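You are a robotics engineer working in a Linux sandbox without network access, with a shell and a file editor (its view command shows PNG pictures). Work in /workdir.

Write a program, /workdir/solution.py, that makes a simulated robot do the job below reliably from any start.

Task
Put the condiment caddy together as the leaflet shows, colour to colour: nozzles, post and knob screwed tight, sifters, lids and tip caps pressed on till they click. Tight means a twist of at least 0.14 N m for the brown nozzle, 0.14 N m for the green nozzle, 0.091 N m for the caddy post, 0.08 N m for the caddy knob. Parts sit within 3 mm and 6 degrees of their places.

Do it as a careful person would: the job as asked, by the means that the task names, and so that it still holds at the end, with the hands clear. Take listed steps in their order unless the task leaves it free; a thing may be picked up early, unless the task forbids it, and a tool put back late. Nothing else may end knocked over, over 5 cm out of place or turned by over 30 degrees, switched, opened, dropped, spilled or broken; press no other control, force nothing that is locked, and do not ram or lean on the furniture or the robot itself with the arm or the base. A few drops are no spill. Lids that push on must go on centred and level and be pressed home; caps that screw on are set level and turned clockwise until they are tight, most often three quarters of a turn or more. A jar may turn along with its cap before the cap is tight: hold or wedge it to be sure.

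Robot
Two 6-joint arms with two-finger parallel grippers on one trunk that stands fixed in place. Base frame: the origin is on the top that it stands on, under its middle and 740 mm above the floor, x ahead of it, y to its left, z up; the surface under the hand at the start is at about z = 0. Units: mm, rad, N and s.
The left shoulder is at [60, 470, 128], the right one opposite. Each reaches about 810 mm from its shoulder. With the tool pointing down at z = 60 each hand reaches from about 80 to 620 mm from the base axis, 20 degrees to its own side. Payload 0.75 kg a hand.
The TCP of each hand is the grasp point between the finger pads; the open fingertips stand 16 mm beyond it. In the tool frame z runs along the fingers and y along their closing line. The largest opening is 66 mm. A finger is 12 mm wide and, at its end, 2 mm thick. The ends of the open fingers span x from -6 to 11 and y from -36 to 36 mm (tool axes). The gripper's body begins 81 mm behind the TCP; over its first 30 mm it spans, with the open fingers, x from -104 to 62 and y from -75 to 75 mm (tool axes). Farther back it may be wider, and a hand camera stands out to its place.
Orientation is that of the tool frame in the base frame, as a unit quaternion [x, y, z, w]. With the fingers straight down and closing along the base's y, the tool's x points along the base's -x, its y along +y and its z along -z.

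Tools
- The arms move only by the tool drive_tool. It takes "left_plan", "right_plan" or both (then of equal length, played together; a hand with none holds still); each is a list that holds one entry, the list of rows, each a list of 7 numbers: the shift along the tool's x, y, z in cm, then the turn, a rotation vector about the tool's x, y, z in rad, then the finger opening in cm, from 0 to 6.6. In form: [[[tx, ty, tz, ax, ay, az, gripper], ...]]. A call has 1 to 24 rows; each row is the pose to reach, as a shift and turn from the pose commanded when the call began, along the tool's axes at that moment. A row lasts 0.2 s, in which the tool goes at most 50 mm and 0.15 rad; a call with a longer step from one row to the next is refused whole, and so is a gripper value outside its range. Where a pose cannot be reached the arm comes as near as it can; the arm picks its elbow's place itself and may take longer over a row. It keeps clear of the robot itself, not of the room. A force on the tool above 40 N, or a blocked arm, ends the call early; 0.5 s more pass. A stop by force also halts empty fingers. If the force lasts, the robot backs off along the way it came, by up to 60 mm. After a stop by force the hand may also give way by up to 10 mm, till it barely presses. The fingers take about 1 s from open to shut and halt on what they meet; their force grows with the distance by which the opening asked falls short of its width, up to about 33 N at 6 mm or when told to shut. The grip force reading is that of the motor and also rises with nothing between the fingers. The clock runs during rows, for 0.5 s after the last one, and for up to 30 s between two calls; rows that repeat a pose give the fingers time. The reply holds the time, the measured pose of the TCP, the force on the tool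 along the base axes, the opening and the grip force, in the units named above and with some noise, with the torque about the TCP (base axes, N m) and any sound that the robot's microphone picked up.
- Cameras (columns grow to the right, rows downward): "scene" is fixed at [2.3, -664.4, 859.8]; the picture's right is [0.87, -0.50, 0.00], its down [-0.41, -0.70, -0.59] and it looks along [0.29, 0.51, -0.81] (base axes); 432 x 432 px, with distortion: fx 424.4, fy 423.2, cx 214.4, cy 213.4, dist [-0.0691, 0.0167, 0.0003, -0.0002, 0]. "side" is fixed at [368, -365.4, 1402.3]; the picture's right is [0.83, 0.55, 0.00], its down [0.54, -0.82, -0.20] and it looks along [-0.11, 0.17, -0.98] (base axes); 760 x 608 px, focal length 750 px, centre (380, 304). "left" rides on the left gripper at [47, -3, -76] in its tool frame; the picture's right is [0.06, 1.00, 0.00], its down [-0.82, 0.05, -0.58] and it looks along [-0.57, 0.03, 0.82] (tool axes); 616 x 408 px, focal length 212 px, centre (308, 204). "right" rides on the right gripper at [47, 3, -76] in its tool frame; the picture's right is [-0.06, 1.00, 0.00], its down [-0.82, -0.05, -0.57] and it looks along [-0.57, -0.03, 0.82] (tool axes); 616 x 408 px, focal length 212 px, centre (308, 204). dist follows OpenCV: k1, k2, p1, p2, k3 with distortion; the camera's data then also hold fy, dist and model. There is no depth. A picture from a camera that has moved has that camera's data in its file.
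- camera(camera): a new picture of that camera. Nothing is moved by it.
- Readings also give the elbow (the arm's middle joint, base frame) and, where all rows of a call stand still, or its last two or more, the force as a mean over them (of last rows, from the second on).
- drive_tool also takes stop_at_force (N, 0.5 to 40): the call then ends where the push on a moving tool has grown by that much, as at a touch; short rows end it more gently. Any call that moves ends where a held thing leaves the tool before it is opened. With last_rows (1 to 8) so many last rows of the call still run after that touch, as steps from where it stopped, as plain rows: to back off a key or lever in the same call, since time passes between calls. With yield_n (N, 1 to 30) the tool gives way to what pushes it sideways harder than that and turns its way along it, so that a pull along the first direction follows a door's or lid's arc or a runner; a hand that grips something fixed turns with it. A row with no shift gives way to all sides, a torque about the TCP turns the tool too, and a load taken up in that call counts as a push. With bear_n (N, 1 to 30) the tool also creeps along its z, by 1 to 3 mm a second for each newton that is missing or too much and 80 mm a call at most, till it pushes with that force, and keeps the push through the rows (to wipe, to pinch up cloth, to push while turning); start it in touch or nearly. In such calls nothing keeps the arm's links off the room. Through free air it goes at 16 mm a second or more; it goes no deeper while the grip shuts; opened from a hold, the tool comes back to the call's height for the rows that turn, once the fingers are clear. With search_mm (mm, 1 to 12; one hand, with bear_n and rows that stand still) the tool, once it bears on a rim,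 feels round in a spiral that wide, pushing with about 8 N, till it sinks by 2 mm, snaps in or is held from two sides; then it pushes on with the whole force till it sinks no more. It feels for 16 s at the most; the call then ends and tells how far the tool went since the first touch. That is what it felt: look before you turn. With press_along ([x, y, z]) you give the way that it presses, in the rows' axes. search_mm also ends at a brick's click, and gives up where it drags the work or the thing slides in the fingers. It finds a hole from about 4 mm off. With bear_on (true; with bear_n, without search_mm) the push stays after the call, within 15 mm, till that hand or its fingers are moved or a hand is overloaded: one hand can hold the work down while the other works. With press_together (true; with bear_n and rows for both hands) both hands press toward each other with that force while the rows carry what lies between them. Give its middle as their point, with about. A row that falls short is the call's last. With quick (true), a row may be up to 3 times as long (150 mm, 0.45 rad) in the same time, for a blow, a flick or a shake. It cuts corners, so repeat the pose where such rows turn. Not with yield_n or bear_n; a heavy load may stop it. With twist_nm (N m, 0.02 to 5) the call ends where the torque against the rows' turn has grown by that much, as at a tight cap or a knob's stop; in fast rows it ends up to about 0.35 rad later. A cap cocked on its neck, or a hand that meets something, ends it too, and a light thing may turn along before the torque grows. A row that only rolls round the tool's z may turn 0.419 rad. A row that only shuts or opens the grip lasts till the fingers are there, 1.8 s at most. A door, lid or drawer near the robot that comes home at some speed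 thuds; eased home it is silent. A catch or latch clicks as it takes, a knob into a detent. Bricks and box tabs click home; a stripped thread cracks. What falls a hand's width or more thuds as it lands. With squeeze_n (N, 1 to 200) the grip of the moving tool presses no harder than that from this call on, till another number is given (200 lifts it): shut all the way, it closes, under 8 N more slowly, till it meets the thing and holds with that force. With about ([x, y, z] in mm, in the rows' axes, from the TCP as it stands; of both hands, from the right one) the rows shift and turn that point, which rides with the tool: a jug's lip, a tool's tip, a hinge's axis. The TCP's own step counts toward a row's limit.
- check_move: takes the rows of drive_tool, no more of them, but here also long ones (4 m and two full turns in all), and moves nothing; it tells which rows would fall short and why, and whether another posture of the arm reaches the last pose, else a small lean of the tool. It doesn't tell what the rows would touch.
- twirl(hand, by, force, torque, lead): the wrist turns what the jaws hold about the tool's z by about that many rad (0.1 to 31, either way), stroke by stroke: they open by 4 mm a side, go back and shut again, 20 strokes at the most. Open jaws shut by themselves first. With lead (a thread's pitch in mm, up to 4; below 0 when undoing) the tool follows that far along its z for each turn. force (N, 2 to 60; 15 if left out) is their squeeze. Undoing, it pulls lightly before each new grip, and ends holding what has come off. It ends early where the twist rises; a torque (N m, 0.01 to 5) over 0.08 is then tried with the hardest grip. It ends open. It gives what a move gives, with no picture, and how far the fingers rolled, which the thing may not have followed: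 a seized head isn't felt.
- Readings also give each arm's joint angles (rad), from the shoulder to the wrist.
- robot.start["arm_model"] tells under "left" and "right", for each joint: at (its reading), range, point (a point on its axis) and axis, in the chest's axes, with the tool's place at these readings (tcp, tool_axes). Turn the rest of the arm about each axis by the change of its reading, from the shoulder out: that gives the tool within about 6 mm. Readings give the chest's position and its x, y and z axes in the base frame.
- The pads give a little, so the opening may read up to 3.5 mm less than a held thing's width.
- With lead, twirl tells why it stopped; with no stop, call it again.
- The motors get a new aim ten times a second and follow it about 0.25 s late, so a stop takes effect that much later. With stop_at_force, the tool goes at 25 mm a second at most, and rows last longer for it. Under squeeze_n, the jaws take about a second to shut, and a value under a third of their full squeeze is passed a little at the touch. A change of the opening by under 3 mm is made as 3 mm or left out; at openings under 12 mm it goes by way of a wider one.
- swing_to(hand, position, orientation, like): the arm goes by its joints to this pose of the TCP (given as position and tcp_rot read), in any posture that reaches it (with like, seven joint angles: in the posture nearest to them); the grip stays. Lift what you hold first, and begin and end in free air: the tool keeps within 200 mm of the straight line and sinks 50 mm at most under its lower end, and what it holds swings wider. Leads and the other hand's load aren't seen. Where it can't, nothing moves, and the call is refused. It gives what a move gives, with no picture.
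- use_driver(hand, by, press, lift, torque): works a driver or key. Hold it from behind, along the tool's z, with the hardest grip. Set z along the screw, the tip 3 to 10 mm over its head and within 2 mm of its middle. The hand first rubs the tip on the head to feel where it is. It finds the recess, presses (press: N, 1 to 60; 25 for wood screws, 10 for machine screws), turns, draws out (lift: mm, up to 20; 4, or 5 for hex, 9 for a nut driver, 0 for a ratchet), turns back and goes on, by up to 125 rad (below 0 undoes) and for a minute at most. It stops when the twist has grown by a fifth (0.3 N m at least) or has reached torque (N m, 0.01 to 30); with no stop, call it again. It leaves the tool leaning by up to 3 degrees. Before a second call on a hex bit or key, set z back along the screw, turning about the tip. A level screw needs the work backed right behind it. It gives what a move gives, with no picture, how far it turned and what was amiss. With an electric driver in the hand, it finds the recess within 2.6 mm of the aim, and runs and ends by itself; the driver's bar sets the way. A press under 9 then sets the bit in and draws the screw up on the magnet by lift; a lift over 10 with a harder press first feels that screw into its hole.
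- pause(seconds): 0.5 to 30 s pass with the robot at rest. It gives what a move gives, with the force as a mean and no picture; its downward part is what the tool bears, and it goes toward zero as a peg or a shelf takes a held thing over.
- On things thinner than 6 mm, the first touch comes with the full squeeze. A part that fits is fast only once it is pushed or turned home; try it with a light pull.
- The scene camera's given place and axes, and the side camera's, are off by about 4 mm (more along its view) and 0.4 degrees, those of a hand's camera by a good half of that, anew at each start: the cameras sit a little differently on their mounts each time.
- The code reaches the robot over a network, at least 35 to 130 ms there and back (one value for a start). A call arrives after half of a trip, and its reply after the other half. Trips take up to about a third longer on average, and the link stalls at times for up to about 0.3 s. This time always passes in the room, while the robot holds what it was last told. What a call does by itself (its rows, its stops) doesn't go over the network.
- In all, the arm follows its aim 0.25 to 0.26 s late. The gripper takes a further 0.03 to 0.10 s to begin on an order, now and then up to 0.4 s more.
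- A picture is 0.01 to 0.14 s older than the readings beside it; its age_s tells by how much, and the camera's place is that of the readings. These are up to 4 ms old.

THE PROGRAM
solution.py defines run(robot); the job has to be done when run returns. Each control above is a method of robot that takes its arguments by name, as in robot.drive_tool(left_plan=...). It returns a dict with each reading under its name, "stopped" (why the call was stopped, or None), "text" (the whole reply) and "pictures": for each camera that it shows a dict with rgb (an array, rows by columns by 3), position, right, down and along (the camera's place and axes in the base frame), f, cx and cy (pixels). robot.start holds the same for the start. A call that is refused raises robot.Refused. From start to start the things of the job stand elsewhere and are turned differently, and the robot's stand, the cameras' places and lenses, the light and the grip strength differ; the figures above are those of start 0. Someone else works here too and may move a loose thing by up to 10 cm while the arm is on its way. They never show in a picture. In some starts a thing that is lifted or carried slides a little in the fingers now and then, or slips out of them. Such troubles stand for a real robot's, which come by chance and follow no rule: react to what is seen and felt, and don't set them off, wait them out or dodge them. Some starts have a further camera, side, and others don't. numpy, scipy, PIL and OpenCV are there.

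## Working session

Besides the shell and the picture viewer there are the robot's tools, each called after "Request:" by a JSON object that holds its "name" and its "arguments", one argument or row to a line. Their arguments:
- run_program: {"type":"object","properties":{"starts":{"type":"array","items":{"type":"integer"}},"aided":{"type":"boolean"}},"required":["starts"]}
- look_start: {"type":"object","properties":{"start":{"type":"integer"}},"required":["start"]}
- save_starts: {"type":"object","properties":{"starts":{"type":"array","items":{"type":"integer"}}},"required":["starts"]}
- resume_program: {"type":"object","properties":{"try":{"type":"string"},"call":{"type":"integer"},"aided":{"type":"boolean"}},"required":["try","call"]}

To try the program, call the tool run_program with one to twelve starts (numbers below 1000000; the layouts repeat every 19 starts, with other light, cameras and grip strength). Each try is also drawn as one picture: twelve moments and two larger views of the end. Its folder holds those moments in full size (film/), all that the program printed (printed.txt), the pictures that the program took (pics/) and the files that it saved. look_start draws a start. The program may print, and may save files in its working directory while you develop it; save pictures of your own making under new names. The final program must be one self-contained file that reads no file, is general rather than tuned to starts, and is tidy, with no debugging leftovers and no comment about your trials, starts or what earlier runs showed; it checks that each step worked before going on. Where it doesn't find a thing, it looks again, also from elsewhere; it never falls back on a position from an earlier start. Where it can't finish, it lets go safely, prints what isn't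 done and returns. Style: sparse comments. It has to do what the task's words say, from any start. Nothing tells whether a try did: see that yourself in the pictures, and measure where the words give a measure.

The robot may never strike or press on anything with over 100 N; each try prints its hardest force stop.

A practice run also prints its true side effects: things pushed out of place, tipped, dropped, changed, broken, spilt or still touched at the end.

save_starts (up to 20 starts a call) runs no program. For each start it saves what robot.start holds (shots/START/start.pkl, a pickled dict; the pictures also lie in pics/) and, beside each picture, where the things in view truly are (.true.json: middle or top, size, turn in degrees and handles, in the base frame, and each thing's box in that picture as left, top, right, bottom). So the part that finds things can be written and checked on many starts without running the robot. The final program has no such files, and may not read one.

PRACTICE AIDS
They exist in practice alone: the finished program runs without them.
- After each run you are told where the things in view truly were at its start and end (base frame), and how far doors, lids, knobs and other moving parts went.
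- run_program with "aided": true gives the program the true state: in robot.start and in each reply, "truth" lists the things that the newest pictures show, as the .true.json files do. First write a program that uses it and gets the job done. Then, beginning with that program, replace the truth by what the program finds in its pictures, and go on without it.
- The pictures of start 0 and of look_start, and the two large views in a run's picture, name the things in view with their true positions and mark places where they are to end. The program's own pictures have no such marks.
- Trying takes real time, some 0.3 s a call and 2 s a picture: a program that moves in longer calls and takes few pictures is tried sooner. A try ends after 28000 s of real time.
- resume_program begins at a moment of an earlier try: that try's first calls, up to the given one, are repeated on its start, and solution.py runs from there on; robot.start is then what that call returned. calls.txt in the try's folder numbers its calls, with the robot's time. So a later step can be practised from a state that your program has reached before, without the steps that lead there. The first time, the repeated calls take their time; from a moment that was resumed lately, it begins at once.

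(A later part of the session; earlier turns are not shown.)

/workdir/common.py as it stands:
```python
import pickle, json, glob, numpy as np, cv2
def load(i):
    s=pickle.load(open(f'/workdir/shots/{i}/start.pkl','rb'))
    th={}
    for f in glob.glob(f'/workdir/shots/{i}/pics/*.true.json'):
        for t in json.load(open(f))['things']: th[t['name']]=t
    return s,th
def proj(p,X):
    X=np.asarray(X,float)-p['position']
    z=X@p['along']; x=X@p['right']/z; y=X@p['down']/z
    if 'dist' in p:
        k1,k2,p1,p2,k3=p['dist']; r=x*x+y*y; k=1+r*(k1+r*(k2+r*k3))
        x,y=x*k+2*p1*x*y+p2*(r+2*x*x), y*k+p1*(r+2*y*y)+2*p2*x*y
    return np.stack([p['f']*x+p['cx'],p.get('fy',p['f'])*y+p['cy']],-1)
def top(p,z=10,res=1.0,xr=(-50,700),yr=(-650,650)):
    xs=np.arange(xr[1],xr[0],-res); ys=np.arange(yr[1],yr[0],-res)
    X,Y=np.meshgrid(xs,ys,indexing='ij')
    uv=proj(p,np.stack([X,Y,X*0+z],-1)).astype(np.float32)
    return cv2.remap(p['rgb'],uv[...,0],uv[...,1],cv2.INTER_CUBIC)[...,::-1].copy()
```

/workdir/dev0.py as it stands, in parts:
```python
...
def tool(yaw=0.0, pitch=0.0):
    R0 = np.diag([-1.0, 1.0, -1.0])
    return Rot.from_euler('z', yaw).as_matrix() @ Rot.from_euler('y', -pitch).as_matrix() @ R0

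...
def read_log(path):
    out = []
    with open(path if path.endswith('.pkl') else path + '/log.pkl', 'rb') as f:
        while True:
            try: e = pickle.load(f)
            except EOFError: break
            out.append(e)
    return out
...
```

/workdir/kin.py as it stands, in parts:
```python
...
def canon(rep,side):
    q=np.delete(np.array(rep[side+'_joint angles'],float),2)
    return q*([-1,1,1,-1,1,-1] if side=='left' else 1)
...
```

```bash
cd /workdir && cat > t9.py <<'E'
import numpy as np, kin, sys
from dev0 import *
from scipy.optimize import least_squares
np.set_printoptions(suppress=True,precision=2,linewidth=200)
def ik(p,R,q,side):
    q=q.copy()
    for i in range(6):
        p0,R0,A,P=kin.fk(q,side)
        J=np.r_[np.cross(A,p0-P).T,A.T*200]
        e=np.r_[p-p0,Rot.from_matrix(R@R0.T).as_rotvec()*200]
        q+=np.linalg.solve(J.T@J+np.eye(6)*1,J.T@e)
    return q
def data(run,side,N=144):
    L=read_log(run)
    s=L[0][2]; p0=np.array(s[side+'_position'],float); R0=Rot.from_quat(s[side+'_tcp_rot']).as_matrix()
    p=np.zeros(3); R=np.eye(3); D=[]
    for name,kw,rep in L[1:N]:
        if name=='camera': continue
        if name=='drive_tool' and side+'_plan' in kw:
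            r=np.array(kw[side+'_plan'][0][-1]); p=p+R@r[:3]*10; R=R@Rot.from_rotvec(r[3:6]).as_matrix()
        elif name=='drive_tool': continue
        pm=np.array(rep[side+'_position']); Rm=Rot.from_quat(rep[side+'_tcp_rot']).as_matrix()
        q=ik(pm,Rm,kin.canon(rep,side),side); _,_,A,P=kin.fk(q,side)
        F=np.array(rep.get(side+'_mean force',rep[side+'_force'])); T=np.array(rep[side+'_wrist_torque'])
        D.append((p,R,q,np.cross(A,pm-P)@F/1000+A@T))
    return p0,R0,D
for run,side,N in (('runs/006_start0','right',144),('runs/004_start0','right',999),('runs/004_start0','left',999),('runs/005_start9','right',99),('runs/005_start9','left',99),('runs/005_start1','right',99),('runs/005_start7','left',99)):
    p0,R0,D=data(run,side,N)
    def lags(x):
        Rs=Rot.from_rotvec(x[3:6]/1000).as_matrix()@R0
        return np.array([q-ik(p0+x[:3]+Rs@p,Rs@R,q,side) for p,R,q,t in D])*1000
    tau=np.array([d[3] for d in D])
    x=np.zeros(6); l0=lags(x); Jx=np.stack([lags(np.eye(6)[i])-l0 for i in range(6)],-1)
    sg=np.array([.25,.25,.2,.07,.07,.04])
    f=lambda y:(((l0+Jx@y[:6])*y[6:12]/1000+y[12:]-tau)/sg).ravel()
    y=least_squares(lambda y:np.r_[f(y),y[12:]/sg*3],np.r_[x,80,80,80,10,10,10,x]).x
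    l=l0+Jx@y[:6]
    print(run,side,len(D),'start off',y[:6],'K',y[6:12],'\n   tau0',y[12:],'res',(f(y).reshape(-1,6)*sg).std(0),'lag lo',np.percentile(l,10,0).round(),'hi',np.percentile(l,90,0).round(), 'Rstart',(Rot.from_matrix(Rot.from_rotvec(y[3:6]/1000).as_matrix()@R0@tool().T).as_rotvec()*1000).round(),(p0+y[:3]).round(1))
E
python3 t9.py
```

```text
runs/006_start0 right 143 start off [-1.81  1.36 -0.69 10.   12.85  1.63] K [ 19.1  -15.44 113.77   0.63 -63.97   6.05] 
   tau0 [-0.    0.07 -0.15  0.01  0.03 -0.01] res [0.2  0.31 0.36 0.11 0.45 0.03] lag lo [ -4.  -9.  -7. -19.  -4.  -5.] hi [  5.  10.  12. -15.   4.   8.] Rstart [-6. 27. 10.] [ 326.2 -126.2  243.9]
runs/004_start0 right 65 start off [ 28252.96 -21772.22    294.99    -15.79   -735.96 -81834.72] K [ 0.   -0.12  0.38 -0.01 -0.49  0.  ] 
   tau0 [ 0.   -0.   -0.44 -0.   -0.15 -0.  ] res [0.09 0.28 0.75 0.08 0.4  0.04] lag lo [80914.  -833.   871.   137.  -828. -1091.] hi [81839.  -214.  2159.   823.     4.   -97.] Rstart [ -15.   14. -149.] [ 28581.  -21899.8    539.6]
runs/004_start0 left 52 start off [1622.31 1284.74  -34.66   81.07    4.11 4897.92] K [  0.    -0.87  37.29   0.94 -51.02  -0.22] 
   tau0 [-0.   -0.03 -0.51  0.03  0.12  0.  ] res [0.12 0.28 0.55 0.06 0.45 0.04] lag lo [-4890.  -112.     0.   -87.    -8.    16.] hi [-4753.   -48.    40.    -6.    10.   129.] Rstart [    0.    -1. -1390.] [1946.4 1423.4  178.4]
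runs/005_start9 right 6 start off [-3.74  2.1   0.95 15.32 16.72  2.12] K [ 15.04 -12.14 138.2   -1.27  53.06   8.27] 
   tau0 [ 0.    0.01 -0.06 -0.01 -0.02  0.  ] res [0.09 0.18 0.5  0.09 0.32 0.01] lag lo [ -8.  -9.  -7. -22. -11.  -6.] hi [ 4.  7.  2. -3. -1.  6.] Rstart [-1. 31. 10.] [ 318.  -141.2  215.6]
runs/005_start9 left 6 start off [ -47.08  -29.67   51.76 -217.59   89.31  -29.47] K [ 12.15   0.7  -28.56   0.14  81.79   3.92] 
   tau0 [-0.    0.   -0.09  0.    0.   -0.  ] res [0.09 0.51 0.71 0.09 0.28 0.02] lag lo [ -6.  93. -20. 200. -11. -18.] hi [ 12. 106.  34. 221.   3.  11.] Rstart [-198.  102.  -38.] [283.9  91.9 265.3]
runs/005_start1 right 6 start off [   68769.2   -635435.11   310911.46 -2554403.77  -706235.      73257.18] K [ 0. -0. -0. -0.  0.  0.] 
   tau0 [-0.    0.   -0.12 -0.   -0.    0.  ] res [0.07 0.17 0.88 0.06 0.29 0.02] lag lo [ -433791.   363685. -2198118.  2109554.  -205109.   -63029.] hi [ -171956.   447565. -1136814.  2554121.   177284.   108128.] Rstart [250.  88.  -1.] [  69164.1 -635904.6  311113.8]
runs/005_start7 left 6 start off [ -3.06   2.15   5.26  -1.76 -10.55  -2.16] K [ 19.44   0.68 157.73 -78.54  79.18   5.42] 
   tau0 [-0.    0.02  0.12 -0.    0.03  0.  ] res [0.13 0.39 0.2  0.02 0.5  0.01] lag lo [ -4.  14.  -8.  -2.  -6. -10.] hi [ 8. 30.  6.  1.  2.  4.] Rstart [ 2.  3. -0.] [280.5 414.1 351. ]
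```

```bash
cd /workdir && OMP_NUM_THREADS=1 python3 t8.py 2>&1 | tail -24; python3 - <<'E'
from common import *
import numpy as np
for i in range(19):
    s,th=load(i); c=th['condiment caddy']; 
    a=np.radians(c['yaw']); d=lambda p:min(np.hypot(p[0]-60,p[1]-470),np.hypot(p[0]-60,p[1]+470))
    r=[d(np.array(c['centre'][:2])+60*np.array([np.cos(a+k*np.pi/3),np.sin(a+k*np.pi/3)])) for k in range(6)]
    far=max((round(d(t['centre'])),n) for n,t in th.items() if 'caddy' not in n)
    print(i,c['centre'][:2],c['yaw'],'centre',round(d(c['centre'])),'rings',np.round(r),far,'maxx',max(t['centre'][0] for t in th.values()), 'tilts',[(n,t['tilt']) for n,t in th.items() if t['tilt']])
E
```

```text
0 left [(189, (1.03), (0.9)), (183, (1.04), (0.9)), (197, (1.04), (0.9)), (186, (1.03), (0.91)), (185, (1.03), (0.91)), (206, (1.04), (0.9))]
0 right [(156, (1.04), (0.88)), (186, (1.05), (0.9)), (156, (1.05), (0.89)), (144, (1.06), (0.89)), (205, (1.05), (0.9)), (149, (1.05), (0.89))]
1 left [(183, (1.05), (0.97)), (164, (1.05), (0.97)), (178, (1.04), (0.98)), (167, (1.05), (0.97))]
1 right [(193, (1.01), (0.96)), (190, (1.01), (0.96)), (188, (1.01), (0.96)), (180, (1.01), (0.96)), (180, (1.01), (0.95))]
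7 left [(189, (0.99), (0.96)), (173, (0.98), (0.96)), (176, (0.99), (0.96)), (200, (0.98), (0.96)), (200, (0.98), (0.96)), (189, (0.99), (0.96))]
7 right [(177, (0.96), (0.98)), (161, (0.96), (0.98)), (174, (0.97), (0.98)), (180, (0.97), (0.98))]
9 left [(199, (1.05), (0.94)), (174, (1.05), (0.95)), (182, (1.05), (0.95))]
9 right [(168, (1.05), (0.9)), (153, (1.06), (0.91)), (164, (1.06), (0.9))]
blue      [0.33 0.46 0.7 ] H [ 23. 220. 222. 227. 248.] S [0.09 0.21 0.51 0.66 0.71] V [0.29 0.5  0.7  0.87 1.  ] Hmed [222. 222. 223. 222. 222. 222.]
brown     [0.53 0.4  0.29] H [19. 23. 26. 30. 34.] S [0.09 0.24 0.43 0.53 0.74] V [0.19 0.39 0.53 0.65 0.79] Hmed [26. 27. 25. 26. 25. 25.]
condiment [0.64 0.56 0.47] H [ -8.  27.  34. 182. 253.] S [0.01 0.03 0.18 0.49 0.62] V [0.34 0.46 0.64 0.97 1.31] Hmed [35. 35. 35. 34. 34. 33.]
green     [0.34 0.52 0.31] H [ 52.  80. 116. 124. 129.] S [0.11 0.28 0.41 0.51 0.78] V [0.12 0.37 0.52 0.67 0.81] Hmed [112. 119. 116. 111. 118.  93.]
grey      [0.64 0.64 0.65] H [-12.  31. 217. 234. 266.] S [0.01 0.02 0.04 0.07 0.26] V [0.3  0.46 0.66 0.8  0.92] Hmed [218. 217. 219. 216. 217. 222.]
post      [0.61 0.58 0.55] H [ -9.  25.  39. 221. 254.] S [0.01 0.02 0.05 0.19 0.32] V [0.38 0.48 0.62 0.85 1.37] Hmed [35. 39. 36. 83. 36. 39.]
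red       [0.75 0.3  0.27] H [-2.  0.  2.  8. 19.] S [0.16 0.39 0.63 0.76 0.86] V [0.37 0.56 0.75 0.9  1.01] Hmed [3. 3. 2. 1. 2. 2.]
socket    [0.78 0.78 0.76] H [ -8.  28.  50. 141. 249.] S [0.   0.01 0.02 0.04 0.08] V [0.44 0.61 0.78 0.95 1.1 ] Hmed [43. 46. 46. 64. 37. 58.]
table     [0.84 0.73 0.56] H [34. 35. 37. 38. 40.] S [0.25 0.31 0.34 0.37 0.4 ] V [0.32 0.74 0.84 0.94 0.99] Hmed [37. 37. 37. 36. 37. 37.]
tray      [1. 1. 1.] H [-35.  21. 140. 229. 275.] S [0.   0.   0.01 0.02 0.14] V [0.64 0.84 1.01 1.13 1.24] Hmed [154. 135. 145. 136. 180. 181.]
wood      [0.79 0.64 0.43] H [31. 33. 35. 37. 38.] S [0.18 0.31 0.45 0.52 0.56] V [0.43 0.61 0.79 0.89 0.96] Hmed [35. 35. 34. 35. 35. 35.]
yellow    [0.96 0.84 0.33] H [41. 44. 47. 49. 50.] S [0.18 0.41 0.66 0.79 0.9 ] V [0.45 0.7  0.96 1.14 1.27] Hmed [47. 47. 47. 47. 47. 48.]
0 [364.0, -138.0] -100.0 centre 450 rings [401. 457. 504. 502. 452. 398.] (543, 'yellow sifter') maxx 424.0 tilts []
1 [256.0, 48.0] 93.0 centre 465 rings [410. 420. 477. 499. 514. 461.] (433, 'grey shaker lid') maxx 384.0 tilts []
2 [332.0, -151.0] -94.0 centre 419 rings [373. 430. 475. 469. 417. 365.] (519, 'green vinegar cruet') maxx 424.0 tilts [('brown tip cap', 89)]
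3 [338.0, -138.0] -95.0 centre 433 rings [385. 442. 488. 483. 432. 380.] (566, 'yellow sifter') maxx 424.0 tilts []
4 [337.0, -127.0] -90.0 centre 441 rings [396. 454. 497. 489. 436. 386.] (527, 'green vinegar cruet') maxx 424.0 tilts []
5 [364.0, -2.0] -91.0 centre 558 rings [508. 563. 569. 513. 508. 506.] (439, 'grey shaker lid') maxx 424.0 tilts []
6 [347.0, 3.0] -86.0 centre 548 rings [505. 562. 549. 496. 499. 499.] (479, 'blue shaker lid') maxx 434.0 tilts []
7 [296.0, 58.0] -95.0 centre 475 rings [522. 530. 484. 427. 421. 474.] (433, 'grey shaker lid') maxx 374.0 tilts [('brown tip cap', 89)]
8 [339.0, -145.0] -91.0 centre 428 rings [384. 442. 485. 476. 422. 373.] (560, 'green vinegar cruet') maxx 425.0 tilts []
9 [316.0, -148.0] -8.0 centre 411 rings [445. 471. 444. 384. 351. 385.] (519, 'green vinegar cruet') maxx 424.0 tilts [('brown tip cap', 89)]
10 [292.0, 7.0] -82.0 centre 518 rings [482. 538. 509. 461. 475. 477.] (459, 'green vinegar cruet') maxx 424.0 tilts [('brown tip cap', 89)]
11 [355.0, 50.0] -90.0 centre 513 rings [546. 568. 522. 465. 460. 511.] (465, 'grey pepper shaker') maxx 432.0 tilts [('brown tip cap', 89)]
12 [341.0, -147.0] -91.0 centre 428 rings [384. 443. 485. 476. 422. 372.] (519, 'green vinegar cruet') maxx 428.0 tilts [('brown tip cap', 89)]
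13 [373.0, -148.0] -90.0 centre 449 rings [408. 467. 507. 494. 438. 392.] (534, 'grey sifter') maxx 431.0 tilts [('brown tip cap', 89)]
14 [290.0, 73.0] -87.0 centre 459 rings [513. 510. 460. 406. 410. 466.] (433, 'grey shaker lid') maxx 378.0 tilts []
15 [321.0, -143.0] 87.0 centre 418 rings [468. 417. 365. 371. 428. 474.] (585, 'yellow sifter') maxx 432.0 tilts [('brown tip cap', 90)]
16 [309.0, 60.0] -81.0 centre 480 rings [536. 528. 475. 425. 434. 491.] (433, 'grey shaker lid') maxx 374.0 tilts [('brown tip cap', 89)]
17 [365.0, 9.0] -96.0 centre 553 rings [515. 567. 566. 508. 497. 519.] (457, 'yellow sifter') maxx 424.0 tilts []
18 [337.0, -133.0] -94.0 centre 436 rings [389. 446. 491. 486. 435. 382.] (554, 'green vinegar cruet') maxx 434.0 tilts []
```

```bash
mkdir -p /workdir/src && cd /workdir && cat > src/a_base.py <<'E'
"""Puts the condiment caddy together as its leaflet shows.

Units are mm, rad and N. The hand cameras track every thing by its outline; one Kalman
filter holds the things' poses together with the errors of the arms' readings.
"""
import cv2
import numpy as np
from scipy.spatial.transform import Rotation

EYE = np.eye(3)
UP = EYE[2]
DOWN = np.diag([-1.0, 1.0, -1.0])
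TURN = 2 * np.pi


class Trouble(Exception):
    """A step did not work out and may be tried again."""


def rot(w):
    return cv2.Rodrigues(np.asarray(w, float))[0]


def rotvec(R):
    return Rotation.from_matrix(R).as_rotvec()


def norm(v):
    return np.linalg.norm(v, axis=-1)


def unit(v):
    return v / (norm(v)[..., None] + 1e-12)


def heading(a):
    return np.stack([np.cos(a), np.sin(a), 0 * a], -1)


def between(a, b):
    """The smallest rotation that takes direction a to direction b."""
    axis = np.cross(a, b)
    return rot(unit(axis) * np.arctan2(norm(axis), a @ b))


def tool(yaw, lean=0.0):
    """Fingers down, turned by yaw and leaning about their closing line."""
    return rot(UP * yaw) @ rot([0, -lean, 0]) @ DOWN


# ---------------------------------------------------------------- the things

RINGS = ('red', 'brown', 'green', 'yellow', 'blue', 'grey')
RING_CENTRES = 60 * heading(np.arange(6) * TURN / 6)
DECK = 16.0
TRAY_HALF, TRAY_CORNER, TRAY_RIM, TRAY_FLOOR = np.array([118.0, 150.3]), 25.0, 11.1, 4.0

# Outlines as (radius, height), from the foot outward, up and inward.
PROFILES = {name: np.array(points, float) for name, points in {
    'shaker': [(0, 0), (20.5, 0), (20.5, 57.7), (14, 57.7), (14, 68), (11, 68), (11, 20)],
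    'cruet': [(0, 0), (20.5, 0), (20.5, 84.3), (12.6, 98), (12.6, 110), (10, 110), (10, 60)],
    'sifter': [(0, 0), (20.7, 0), (20.7, 1), (17.7, 1), (17.7, 13), (0, 13)],
    'lid': [(0, 0), (21, 0), (21, 16.6), (18.2, 20), (0, 20)],
    'nozzle': [(0, 0), (16.8, 0), (16.8, 14.4), (5.4, 14.4), (2.9, 35), (0, 35)],
    'tip cap': [(6, 15), (6, 0), (9.2, 0), (9.2, 21), (7.8, 25), (0, 25)],
    'post': [(0, 0), (7.5, 0), (7.5, 145), (3, 145), (3, 156), (0, 156)],
    'knob': [(0, 0), (11.1, 0), (17.8, 13.8), (17.8, 25.6), (11.1, 32.7), (0, 32.7)],
    'socket': [(11.9, 0), (11.9, 28), (8.1, 28), (8.1, 0)],
    'caddy': [(0, 0), (91.8, 0), (91.8, 15.6), (0, 15.6)],
    'stud': [(2.8, 15.6), (2.8, 25), (0, 25)],
    'ring': [(26, 15.6), (26, 32), (22.9, 32), (22.9, 15.6)],
}.items()}

# Ranges of hue (degrees), saturation and value against the trays' white.
COLOURS = {
    'red': ((-14, 13), (0.3, 2), (0.2, 2)),
    'brown': ((14, 31), (0.22, 2), (0.12, 0.76)),
    'wood': ((29, 41), (0.28, 2), (0.35, 2)),
    'yellow': ((42, 62), (0.4, 2), (0.35, 2)),
    'green': ((75, 160), (0.2, 2), (0.12, 2)),
    'blue': ((200, 245), (0.2, 2), (0.15, 2)),
    'grey': ((-99, 399), (-1, 0.16), (0.25, 0.84)),
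    'steel': ((-99, 399), (-1, 0.3), (0.2, 2)),
    'white': ((-99, 399), (-1, 0.15), (0.62, 2)),
}

# One finger's outline in the tool frame, its y counted from the pad's face.
FINGER = np.array([(16, 21.2, -24), (8.76, 0.06, 16.76), (-1.23, -0.17, 16.23), (-16.7, 4.25, -24)])


def likeness(rgb, colour):
    """How well white-balanced pixels match a colour, from 0 to 1."""
    hsv = cv2.cvtColor(np.ascontiguousarray(rgb, np.float32), cv2.COLOR_RGB2HSV)
    hsv[..., 0] = (hsv[..., 0] + 60) % 360 - 60
    out = 1.0
    for i, ((lo, hi), soft) in enumerate(zip(COLOURS[colour], (4, 0.1, 0.14))):
        out = out * np.clip(0.5 + np.minimum(hsv[..., i] - lo, hi - hsv[..., i]) / soft, 0, 1)
    return out


def turned_edges(profile, eye, step):
    """Points on the edges of a solid of revolution that face an eye.

    Gives places, tangents, outward directions and whether the outline runs there.
    """
    r, z = profile.T
    sides = np.diff(profile, axis=0)
    normals = unit(sides[:, ::-1] * [1, -1])
    out = []
    for j in np.flatnonzero(r[1:-1] > 0) + 1:
        count = int(np.clip(TURN * r[j] / step, 8, 70))
        e = heading(np.arange(count) * TURN / count)
        X = r[j] * e + z[j] * UP
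        n1, n2 = (n[0] * e + n[1] * UP for n in normals[j - 1:j + 1])
        f1, f2 = (((eye - X) * n).sum(1) > 0 for n in (n1, n2))
        out.append([a[f1 | f2] for a in (X, np.cross(UP, e), unit(n1 + n2), f1 ^ f2)])
    for j in np.flatnonzero(sides[:, 1] > 0):
        cos = (r[j] + sides[j, 0] / sides[j, 1] * (eye[2] - z[j])) / (norm(eye[:2]) + 1e-9)
        count = min(int(sides[j, 1] / step), 24)
        if abs(cos) < 1 and count:
            t = (np.arange(count)[:, None] + 0.5) / count
            for sign in (-1, 1):
                e = heading(np.arctan2(eye[1], eye[0]) + sign * np.arccos(cos))
                along = sides[j, 0] * e + sides[j, 1] * UP
                out.append([r[j] * e + z[j] * UP + t * along, unit(along) + 0 * t, e + 0 * t, t[:, 0] > 0])
    return [np.concatenate(a) for a in zip(*out)]


def line_edges(corners, outward, step):
    """The same for straight edges."""
    out = []
    for (a, b), n in zip(corners, outward):
        count = max(int(norm(b - a) / step), 2)
        t = (np.arange(count)[:, None] + 0.5) / count
        out.append([a + t * (b - a), unit(b - a) + 0 * t, n + 0 * t, t[:, 0] > 0])
    return [np.concatenate(a) for a in zip(*out)]


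def cuts(profile, X, eye):
    """Which of the lines from points X to the eye cut a solid of revolution."""
    d = eye - X
    (r0, z0), (r1, z1) = profile[:-1].T[:, :, None], profile[1:].T[:, :, None]
    z1 = np.where(z1 == z0, z0 + 0.02, z1)
    slope = (r1 - r0) / (z1 - z0)
    u, v = r0 + slope * (X[:, 2] - z0), slope * d[:, 2]
    a = (d[:, :2] ** 2).sum(1) - v * v
    b = (X[:, :2] * d[:, :2]).sum(1) - u * v
    square = b * b - a * ((X[:, :2] ** 2).sum(1) - u * u)
    root = np.sqrt(np.maximum(square, 0))
    t = np.array([-b - root, -b + root]) / np.where(a == 0, 1e-9, a)
    h = X[:, 2] + t * d[:, 2]
    return ((square > 0) & (t > 0) & (t < 1) & ((h - z0) * (h - z1) <= 0)).any((0, 1))


class Thing:
    """A rigid thing; its pose is in the base frame, or in the tool frame while it is held."""

    def __init__(self, kind, colour, p=None, R=EYE):
        self.kind, self.colour, self.R = kind, colour, R
        self.p = None if p is None else np.array(p, float)
        self.name = f'{colour} {kind}' if colour in RINGS else kind
        self.hand = self.slot = self.support = None
        self.seated = False
        self.pieces = [(PROFILES[kind], np.zeros(3), colour)] if kind in PROFILES else []
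        self.radius, self.height = PROFILES[kind].max(0) if self.pieces else (norm(TRAY_HALF), TRAY_RIM)
        if kind == 'caddy':
            self.pieces.append((PROFILES['stud'], np.zeros(3), 'steel'))
            self.pieces += [(PROFILES['ring'], c, name) for c, name in zip(RING_CENTRES, RINGS)]
            self.height = 32.0
        self.extent = np.hypot(self.radius, self.height / 2)

    def pose(self):
        if self.hand is None:
            return self.p, self.R
        p, R = self.hand.pose()
        return p + R @ self.p, R @ self.R

    def middle(self):
        p, R = self.pose()
        return p + R[:, 2] * self.height / 2

    def edges(self, eye, step):
        """Edge points in the thing's own frame, each with its colour."""
        if self.kind == 'tray':
            ends = [(s * TRAY_HALF[i] * EYE[i] + TRAY_RIM * UP, (TRAY_HALF[1 - i] - TRAY_CORNER) * EYE[1 - i], s * EYE[i])
                    for i in (0, 1) for s in (-1, 1)]
            groups = [(line_edges([(m - h, m + h) for m, h, _ in ends], [e[2] for e in ends], 2 * step), 0, 'white')]
        elif self.kind == 'fingers':
            fingers = self.hand.finger_outlines()
            groups = [(line_edges([f[i:i + 2] for f in fingers for i in range(3)],
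                                  [n for s in (-1, 1) for n in (EYE[0], UP, -s * EYE[1])], step), 0, None)]
        else:
            groups = [(turned_edges(shape, eye - at, step), at, colour) for shape, at, colour in self.pieces]
        rows = [(X + at, T, N, outline, np.full(len(X), colour, object)) for (X, T, N, outline), at, colour in groups]
        return [np.concatenate(a) for a in zip(*rows)]

    def hides(self, X, eye):
        p, R = self.pose()
        line = unit(X - eye)
        offset = self.middle() - eye
        near = norm(offset - (line @ offset)[:, None] * line) < self.extent
        out = np.zeros(len(X), bool)
        if near.any():
            for shape, at, _ in self.pieces:
                out[near] |= cuts(shape, (X[near] - p) @ R - at, (eye - p) @ R - at)
        return out


# ---------------------------------------------------------------- the arms' geometry

AXES = EYE[[2, 1, 1, 0, 1, 0]]
LINKS = np.array([(0, 0, 0), (59.55, 0, 300), (300, 0, 0), (0, 0, 0), (0, 0, 0), (199.7, 0, 0)])
FLANGE = np.array([(0, 0, 1.0), (0, 1, 0), (-1, 0, 0)])
RANGES = np.array([(-3.05, -1.815, 0.035, -3.05, -1.83, -3.05), (3.05, 1.22, 3.107, 3.05, 2.199, 3.05)])


def forward(q):
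    """The tool's pose and the joints' axes and places, from the shoulder."""
    p, R, axes, places = np.zeros(3), EYE, [], []
    for axis, link, angle in zip(AXES, LINKS, q - np.eye(6)[2] * np.pi / 2):
        axes.append(R @ axis)
        places.append(p)
        R = R @ rot(axis * angle)
        p = p + R @ link
    return p, R @ FLANGE, np.array(axes), np.array(places)


def inverse(p, R):
    """Joint angles for a pose, with the elbow up; the arm is stretched if it is too far."""
    wrist = p - LINKS[5, 0] * R[:, 2]
    upper, lower, kink = norm(LINKS[1]), LINKS[2, 0], np.arctan2(LINKS[1, 0], LINKS[1, 2])
    bend = np.arccos(np.clip((wrist @ wrist - upper ** 2 - lower ** 2) / (2 * upper * lower), -1, 1))
    q1 = np.arctan2(wrist[1], wrist[0])
    q2 = np.arctan2(norm(wrist[:2]), wrist[2]) - np.arctan2(lower * np.sin(bend), upper + lower * np.cos(bend)) - kink
    q3 = bend + kink
    W = (rot(UP * q1) @ rot([0, q2 + q3 - np.pi / 2, 0])).T @ R @ FLANGE.T
    return np.array([q1, q2, q3, np.arctan2(W[1, 0], -W[2, 0]), np.arccos(np.clip(W[0, 0], -1, 1)),
                     np.arctan2(W[0, 1], W[0, 2])])
E
cat > src/b_vision.py <<'E'


# ---------------------------------------------------------------- seeing

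class Picture:
    """A hand camera's picture, with the joint readings that belong to it."""

    def __init__(self, arm, data):
        self.arm, self.f = arm, data['f']
        self.centre = np.array([data['cx'], data['cy']]) - 0.5
        place, axes = camera_pose(data)
        R = axes @ arm.mount[1].T
        self.q = inverse(place - R @ arm.mount[0] - arm.shoulder, R)
        self.rgb = cv2.GaussianBlur(data['rgb'].astype(np.float32), (0, 0), 0.6)
        self.size = np.array(self.rgb.shape[1::-1])
        self.shift = np.zeros(6)
        self.free = np.ones(self.rgb.shape[:2], np.uint8)
        place, axes = arm.camera_in_tool()
        for sign, finger in zip((-1, 1), arm.finger_outlines()):
            uv = self.pixels((finger - place) @ axes)
            far = [uv[3] + 3 * (uv[3] - uv[2]), (self.centre[0] + sign * 2000, 2000), uv[0] + 4 * (uv[0] - uv[1]) + (0, 20)]
            cv2.fillPoly(self.free, [np.vstack([uv, far]).round().astype(np.int32)], 0)
        self.free = cv2.erode(self.free, np.ones((7, 7)))
        self.balance()

    def balance(self):
        """Scales the colours so that the trays are white and of value 1."""
        rgb = self.rgb[::3, ::3][self.free[::3, ::3] > 0] + 1
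        pale = rgb[rgb.min(1) > 0.8 * rgb.max(1)]
        pale = pale[pale.min(1) > 0.8 * np.percentile(rgb.max(1), 70)]
        if len(pale) > 500 and len(self.arm.casts) < 5:
            pale = pale[pale[:, 2] >= np.median(pale[:, 2])]
            self.arm.casts.append(np.median(pale / pale.mean(1, keepdims=True), 0))
        cast = np.median(self.arm.casts, 0) if self.arm.casts else np.ones(3)
        level = np.percentile((rgb / cast).max(1), 88)
        self.plain = (self.rgb / (cast * level)).astype(np.float32)

    def pose(self):
        p, R = self.arm.pose(self.q)
        place, axes = self.arm.camera_in_tool()
        return p + R @ place + self.shift[:3], rot(self.shift[3:]) @ R @ axes

    def pixels(self, local):
        return self.f * local[..., :2] / np.maximum(local[..., 2:], 1) + self.centre

    def project(self, X):
        eye, axes = self.pose()
        return self.pixels((X - eye) @ axes)

    def shows(self, uv):
        return sample(self.free, uv, cv2.INTER_NEAREST) > 0


def camera_pose(data):
    u, _, v = np.linalg.svd(np.array([data['right'], data['down'], data['along']], float).T)
    return np.array(data['position'], float), u @ v


def sample(image, uv, how=cv2.INTER_LINEAR, outside=0.0):
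    grid = np.ascontiguousarray(uv, np.float32)
    out = cv2.remap(image, grid.reshape(-1, 1 if grid.ndim < 3 else grid.shape[-2], 2), None, how, borderValue=outside)
    return out.reshape(grid.shape[:-1] + image.shape[2:])


class Edges:
    """The edges that a picture shows near those expected of a thing at a pose."""

    def __init__(self, pic, thing, p, R, others, spread):
        eye, axes = pic.pose()
        step = 3.2 * max(norm(p + R[:, 2] * thing.height / 2 - eye), 70) / pic.f
        X, T, N, outline, colours = thing.edges((eye - p) @ R, step)
        keep = np.ones(len(X), bool)
        for shape, at, _ in thing.pieces:
            keep &= ~cuts(shape, X + 0.2 * N - at, (eye - p) @ R - at)
        X, T, N = p + X @ R.T, T @ R.T, N @ R.T
        local = (X - eye) @ axes
        uv = pic.pixels(local)
        keep &= (local[:, 2] > 25) & (uv > 4).all(1) & (uv < pic.size - 5).all(1)
        if thing.kind != 'fingers':
            keep &= pic.shows(uv)
            for other in others:
                if keep.any():
                    keep[keep] = ~other.hides((X + 0.3 * N)[keep], eye)
        X, T, N, outline, colours, local, uv = (a[keep] for a in (X, T, N, outline, colours, local, uv))
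        self.count, self.uv, self.outline = len(X), uv, outline
        if self.count < 10:
            return
        across = np.cross(T, X - eye)
        across *= np.sign((across * N).sum(1) + 1e-9)[:, None]
        normal = (across @ axes)[:, :2]
        across *= (pic.f / local[:, 2] / (norm(normal) + 1e-9))[:, None]
        normal = unit(normal)
        self.J = np.c_[across, np.cross(X - p, across)]
        self.spread = np.sqrt(((self.J @ spread) * self.J).sum(1).max())
        reach = np.clip(np.ceil(2.5 * self.spread), 3, 16)
        s = np.arange(-reach - 3, reach + 1.1, 0.5)
        line = uv[:, None] + normal[:, None] * s[:, None]
        rgb = sum(sample(pic.plain, line + k * normal[:, None, ::-1] * [1, -1], cv2.INTER_CUBIC) for k in (-1, 0, 1)) / 3
        r, g, b = np.moveaxis(rgb[:, 6:] - rgb[:, 4:-2], 2, 0)
        slope = np.sqrt(((r + g + b) / 3) ** 2 + (r - g) ** 2 + ((r + g) / 2 - b) ** 2)
        before, mid, after = slope[:, :-2], slope[:, 1:-1], slope[:, 2:]
        weight = (mid >= before) * (mid > after) * mid ** 2 / (mid ** 2 + 0.03 ** 2)
        for colour in set(colours) - {None}:
            mine = colours == colour
            like = likeness(rgb[mine], colour)
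            like = np.maximum(like[:, 1:-7], like[:, 3:-5])
            weight[mine] *= np.where(outline[mine, None], 0.15 + 0.85 * like, 0.7)
        place = s[6:-2] + 0.25 * np.clip((after - before) / np.maximum(2 * mid - before - after, 1e-9), -1, 1)
        best = np.argsort(-weight, 1)[:, :int(2 + reach // 3)]
        self.place, self.weight = np.take_along_axis(place, best, 1), np.take_along_axis(weight, best, 1)

    def match(self, shifts, blur):
        miss = (shifts @ self.J.T)[..., None] - self.place
        return self.weight / (1 + 0.5 * (miss / blur) ** 2) ** 2

    def settle(self, shift, prior, origin, blurs):
        """Pulls a pose shift onto the edges; gives it with the edges' information on it."""
        for blur in blurs:
            fit = self.match(shift, blur)
            pick = fit.argmax(1)[:, None]
            w, place = np.take_along_axis(fit, pick, 1)[:, 0], np.take_along_axis(self.place, pick, 1)[:, 0]
            w = w / (0.6 + blur ** 2)
            info, pull = self.J.T @ (self.J * w[:, None]), self.J.T @ (w * place)
            shift = origin + prior @ np.linalg.solve(np.eye(6) + info @ prior, pull - info @ origin)
        return shift, info, pull

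    def search(self, prior):
        """The best shift among many that are drawn from the prior."""
        size, axes = np.linalg.eigh(prior)
        draws = DRAWS[:60 if self.spread < 1.5 else None]
        shifts = (draws * np.sqrt(np.maximum(size, 0))) @ axes.T
        blur = max(0.9, self.spread / 4)
        scores = self.match(shifts, blur).max(2).sum(1) - 0.5 * (draws ** 2).sum(1)
        inverse_prior = np.linalg.inv(prior + 1e-9 * np.eye(6))
        tries = [self.settle(shifts[i], prior, np.zeros(6), np.geomspace(blur, 0.6, 6))[0]
                 for i in np.argsort(-scores)[:3 if self.spread < 1.5 else 8]]
        return max(tries, key=lambda x: self.match(x, 0.6).max(1).sum() - 0.5 * x @ inverse_prior @ x)

    def quality(self, shift):
        share = np.where(self.outline, 1.0, 0.4)
        return self.match(shift, 0.9).max(1) @ share / share.sum()


DRAWS = np.random.default_rng(1).normal(size=(900, 6)) * np.linspace(0, 1.3, 900)[:, None] ** 0.25


def spread(xy, z, tilt, yaw=1e-4):
    return np.diag(np.square([xy, xy, z, tilt, tilt, yaw]))


class World:
    """The filter. Its state: 18 errors for each arm, 6 for the picture in work, 6 for each thing."""

    ARM = np.diag(np.square([0.05] * 6 + [6] * 3 + [0.006] * 3 + [2.5] * 3 + [0.006] * 3))
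    PICTURE = slice(36, 42)

    def __init__(self, arms):
        self.arms, self.things = arms, []
        self.P = np.zeros((42, 42))
        self.P[:18, :18] = self.P[18:36, 18:36] = self.ARM

    def forget(self, slot, cov):
        self.P[slot] = 0
        self.P[:, slot] = 0
        self.P[slot, slot] = cov

    def put(self, thing, p, R, cov, hand=None):
        """Starts tracking a thing anew at a pose."""
        if thing.slot is None:
            thing.slot = slice(len(self.P), len(self.P) + 6)
            self.P = np.pad(self.P, (0, 6))
        if thing not in self.things:
            self.things.append(thing)
        thing.p, thing.R, thing.hand = np.array(p, float), R, hand
        self.forget(thing.slot, cov)

    def mount(self, thing, base, offset, cov):
        """Starts tracking a thing that stands on another, at an offset in that one's frame."""
        self.put(thing, base.p + base.R @ offset, base.R, cov)
        A = carry(thing.p - base.p)
        self.P[thing.slot] = A @ self.P[base.slot]
        self.P[:, thing.slot] = self.P[:, base.slot] @ A.T
        self.P[thing.slot, thing.slot] += cov
        thing.support = base

    def lose(self, thing):
        if thing in self.things:
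            self.things.remove(thing)
        thing.hand = thing.support = None
        thing.seated = False

    def borne(self, base):
        """A thing and all that stands on it."""
        return [base] + [t for child in self.things if child.support is base for t in self.borne(child)]

    def stir(self, base, cov):
        """Allows for a thing having moved, together with what it bears."""
        A = np.zeros((len(self.P), 6))
        for thing in self.borne(base):
            A[thing.slot] = carry(thing.p - base.p)
        self.P += A @ cov @ A.T

    def gain(self, pic, thing, p):
        """How the state moves a thing at p against a picture's camera."""
        arm = pic.arm
        tip, R = arm.pose(pic.q)
        eye = pic.pose()[0]
        G = np.zeros((6, len(self.P)))

        def rigid(axes, pivot):
            return np.block([[axes, np.cross(axes.T, p - pivot).T], [0 * EYE, axes]])

        G[:, arm.slot.start + 12:arm.slot.stop] = -rigid(R, eye)
        if thing.hand is None:
            axes, places = arm.joints(pic.q)
            G[:, arm.slot.start:arm.slot.start + 6] = -np.c_[np.cross(axes, p - places), axes].T
            G[:, arm.slot.start + 6:arm.slot.start + 12] = -rigid(EYE, arm.shoulder)
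            G[:, self.PICTURE] = -rigid(EYE, eye)
        if thing.slot:
            G[:, thing.slot] = np.eye(6) if thing.hand is None else np.kron(np.eye(2), R)
        return G

    def update(self, pic, G, info, pull):
        PG = self.P @ G.T
        K = PG @ np.linalg.inv(np.eye(len(G)) + info @ G @ PG)
        step = K @ pull
        self.P -= K @ info @ PG.T
        self.P = (self.P + self.P.T) / 2
        pic.shift += step[self.PICTURE]
        for arm in self.arms:
            arm.errors += step[arm.slot]
        for thing in self.things:
            thing.p, thing.R = thing.p + step[thing.slot][:3], rot(step[thing.slot][3:]) @ thing.R

    def pose_in(self, pic, thing):
        """A thing's pose; one in the camera's own hand keeps its place against that camera."""
        if thing.hand is not pic.arm:
            return thing.pose()
        eye, axes = pic.pose()
        place, mount = pic.arm.camera_in_tool()
        R = axes @ mount.T
        return eye + R @ (thing.p - place), R @ thing.R

    def fit(self, pic, thing, p, R, prior):
        """Fits a thing to a picture: quality, number of edge points, shift, information and pull."""
        others = [t for t in self.things if t is not thing and t.pieces]
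        edges = Edges(pic, thing, p, R, others, prior)
        if edges.count < 10:
            return None
        first = edges.search(prior)
        edges = Edges(pic, thing, p + first[:3], rot(first[3:]) @ R, others, 0 * prior)
        if edges.count < 10:
            return None
        shift, info, pull = edges.settle(np.zeros(6), prior, -first, (0.9, 0.7, 0.6, 0.6))
        floor = np.linalg.inv(np.eye(6) + info @ spread(0.12, 0.2, 0.12 / thing.extent, 0.12 / thing.extent))
        return edges.quality(shift), edges.count, first + shift, floor @ info, floor @ (pull + info @ first)

    def track(self, pic, thing):
        """Updates the state from one thing; gives how well it was seen, or None if it is not in view."""
        p, R = self.pose_in(pic, thing)
        G = self.gain(pic, thing, p)
        fit = self.fit(pic, thing, p, R, G @ self.P @ G.T)
        if fit is None:
            return None
        quality, count, _, info, pull = fit
        if quality > 0.42 + 2 / count:
            self.update(pic, G, info, pull)
        return quality if count >= 25 else None

    def begin(self, pic):
        pic.shift[:] = 0
        self.forget(self.PICTURE, spread(0.35, 0.35, 0.0018, 0.0018))

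    def observe(self, pic):
        """Tracks all things in a picture, the large ones first."""
        self.begin(pic)
        things = [t for t in self.things if t.hand in (None, pic.arm)]
        things.sort(key=lambda t: (t.kind != 'caddy', t.kind != 'tray', np.trace(self.P[t.slot, t.slot])))
        return {thing: self.track(pic, thing) for thing in things}


def carry(lever):
    """How a small rigid motion shows at a point that is a lever away."""
    return np.block([[EYE, np.cross(EYE, lever).T], [0 * EYE, EYE]])
E
cat > src/c_arm.py <<'E'


# ---------------------------------------------------------------- moving

FRICTION = np.array([5, 10, 9.5, 4, 3, 6]) / 1000
STIFFNESS = np.array([80, 80, 80, 40, 40, 10]) * 1000.0


class Arm:
    """One arm, moved by true poses; it makes up for the errors of its readings and for friction."""

    def __init__(self, robot, side):
        self.robot, self.side = robot, side
        self.sign = 1 if side == 'left' else -1
        self.shoulder = np.array([60.0, 470 * self.sign, 128])
        self.slot = slice(0, 18) if side == 'left' else slice(18, 36)
        self.errors = np.zeros(18)
        self.casts = []
        self.held = None
        self.opening = 66.0
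        self.read(robot.start)
        p, R = forward(self.q)[:2]
        place, axes = camera_pose(robot.start['pictures'][side])
        self.mount = (place - self.shoulder - p) @ R, R.T @ axes
        self.aim = self.q.copy()
        # For each joint: the lead of the command over the reading at rest, and its half play.
        self.play = np.c_[np.zeros(6), FRICTION]
        self.doubt = np.array([np.diag([0.008 ** 2, (0.3 * d) ** 2]) for d in FRICTION])

    def read(self, reply):
        self.reply = reply
        R = Rotation.from_quat(reply[self.side + '_tcp_rot']).as_matrix()
        self.q = inverse(np.array(reply[self.side + '_position']) - self.shoulder, R)
        self.width = reply[self.side + '_gripper_width']
        self.force = np.array(reply.get(self.side + '_mean force', reply[self.side + '_force']))
        self.torque = np.array(reply[self.side + '_wrist_torque'])

    def pose(self, q=None):
        p, R = forward((self.q if q is None else q) + self.errors[:6])[:2]
        base = rot(self.errors[9:12])
        return self.shoulder + self.errors[6:9] + base @ p, base @ R

    def joints(self, q):
        axes, places = forward(q + self.errors[:6])[2:]
        base = rot(self.errors[9:12])
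        return axes @ base.T, self.shoulder + self.errors[6:9] + places @ base.T

    def camera_in_tool(self):
        return self.mount[0] + self.errors[12:15], rot(self.errors[15:]) @ self.mount[1]

    def finger_outlines(self):
        return [(FINGER + [0, self.width / 2, 0]) * [1, sign, 1] for sign in (-1, 1)]

    def solve(self, p, R):
        """The readings at which the tool truly has a pose."""
        base = rot(self.errors[9:12])
        return inverse((p - self.shoulder - self.errors[6:9]) @ base, base.T @ R) - self.errors[:6]

    def reaches(self, q):
        bend, wrist = q[2] + min(self.errors[2], 0), q[4] + min(self.errors[4], 0)
        return bool((q > RANGES[0] + 0.05).all() and (q < RANGES[1] - 0.05).all() and bend > 0.42 and wrist > 0.2)

    def route(self, poses, speed=30.0, start=None):
        """Readings along straight lines through poses, a row apart."""
        p0, R0 = start or self.pose()
        q0 = self.solve(p0, R0)
        out = []
        for p, R in poses:
            q = self.solve(p, R)
            # The roll is split off so that the wrist goes the way that its range allows.
            roll = q[5] - q0[5] - (q[0] - q0[0])
            rest = rotvec(R @ (R0 @ rot(UP * roll)).T)
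            count = int(max(norm(p - p0) / speed, (abs(roll) + norm(rest)) / 0.125, abs(q - q0)[:3].max() / 0.15)) + 1
            for t in np.arange(1, count + 1) / count:
                out.append(self.solve(p0 + t * (p - p0), rot(t * rest) @ R0 @ rot(UP * t * roll)))
            p0, R0, q0 = p, R, q
        return np.array(out)

    def send(self, aims, **options):
        """Commands a list of joint aims, in as few calls as the rows' limits allow."""
        poses = [forward(self.aim)[:2]]
        steps = []
        for last, aim in zip([self.aim] + list(aims), aims):
            p, R = forward(aim)[:2]
            count = int(max(norm(p - poses[-1][0]) / 47, norm(rotvec(R.T @ poses[-1][1])) / 0.143)) + 1
            steps += [last + (aim - last) * (k + 1) / count for k in range(count)]
            poses += [forward(q)[:2] for q in steps[-count:]]
        for first in range(0, len(steps), 24):
            p0, R0 = poses[first]
            rows = [[*((p - p0) @ R0 / 10).tolist(), *rotvec(R0.T @ R).tolist(), self.opening / 10]
                    for p, R in poses[first + 1:first + 25]]
            self.read(self.robot.drive_tool(**{self.side + '_plan': [rows]}, **options))
            self.aim = steps[first + len(rows) - 1]
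            if self.reply['stopped']:
                self.rebase()
                return False
        return True

    def rebase(self):
        """The commanded pose is not known exactly after a stop."""
        self.aim = self.q + self.play[:, 0]
        self.doubt[:, 0, 0] += 0.008 ** 2

    def leads(self, route):
        """Aims for a route, each joint led through its play; and the way that each joint went last."""
        aim, last, ways, aims = self.aim, self.q, np.zeros(6), []
        for q in route:
            moving = abs(q - last) > [0.0008, 0.0008, 0.001, 0.0015, 0.0015, 0.004]
            ways = np.where(moving, np.sign(q - last), ways)
            aim = np.where(moving, q + self.play[:, 0] + ways * self.play[:, 1], aim)
            last = np.where(moving, q, last)
            aims.append(aim)
        return aims, ways

    def learn(self, before, ways):
        """Learns each joint's play from where it came to rest in free air."""
        travel = abs(self.q - before)
        for i in np.flatnonzero(ways):
            self.doubt[i] += np.diag([(0.004 * travel.max()) ** 2 + 0.0003 ** 2, 0.0001 ** 2])
            h = np.array([1, ways[i]])
            k = self.doubt[i] @ h / (h @ self.doubt[i] @ h + 0.0015 ** 2)
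            self.play[i] += k * (self.aim[i] - self.q[i] - h @ self.play[i])
            self.doubt[i] -= np.outer(k, h @ self.doubt[i])
        self.play[:, 1] = np.clip(self.play[:, 1], 0.3 * FRICTION, 3 * FRICTION)

    def move(self, poses, speed=30.0, within=None):
        """Goes through poses in free air, and corrects the last one till it is within some mm."""
        p, R = poses[-1]
        for _ in range(5):
            route = self.route(poses, speed)
            if len(route) > 1 and abs(route[-1] - route[-2]).max() > 0.02:
                route = np.insert(route, -1, 0.8 * route[-1] + 0.2 * route[-2], 0)
            before = self.q
            aims, ways = self.leads(route)
            if not self.send(aims):
                raise Trouble(f'the {self.side} arm was stopped: {self.reply["stopped"]}')
            self.learn(before, ways)
            at, turned = self.pose()
            if within is None or (norm(at - p) < within and norm(rotvec(turned.T @ R)) < 0.012 * within):
                return
            poses = [(p, R)]

    def grip(self, opening, **options):
        self.opening = float(np.clip(opening, 0, 66))
        self.send([self.aim] * 2, **options)

    def snap(self):
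        pic = Picture(self, self.robot.camera(camera=self.side)['pictures'][self.side])
        self.q = pic.q
        return pic
E
cat > build.sh <<'E'
#!/bin/bash
cd /workdir; cat src/[a-z]_*.py > core.py
E
chmod +x build.sh; ./build.sh; python3 - <<'E'
import core,numpy as np
q=np.array([.9,.3,1.1,.1,1.7,.8]); p,R,_,_=core.forward(q); print(core.inverse(p,R))
E
```

```text
[0.9 0.3 1.1 0.1 1.7 0.8]
```

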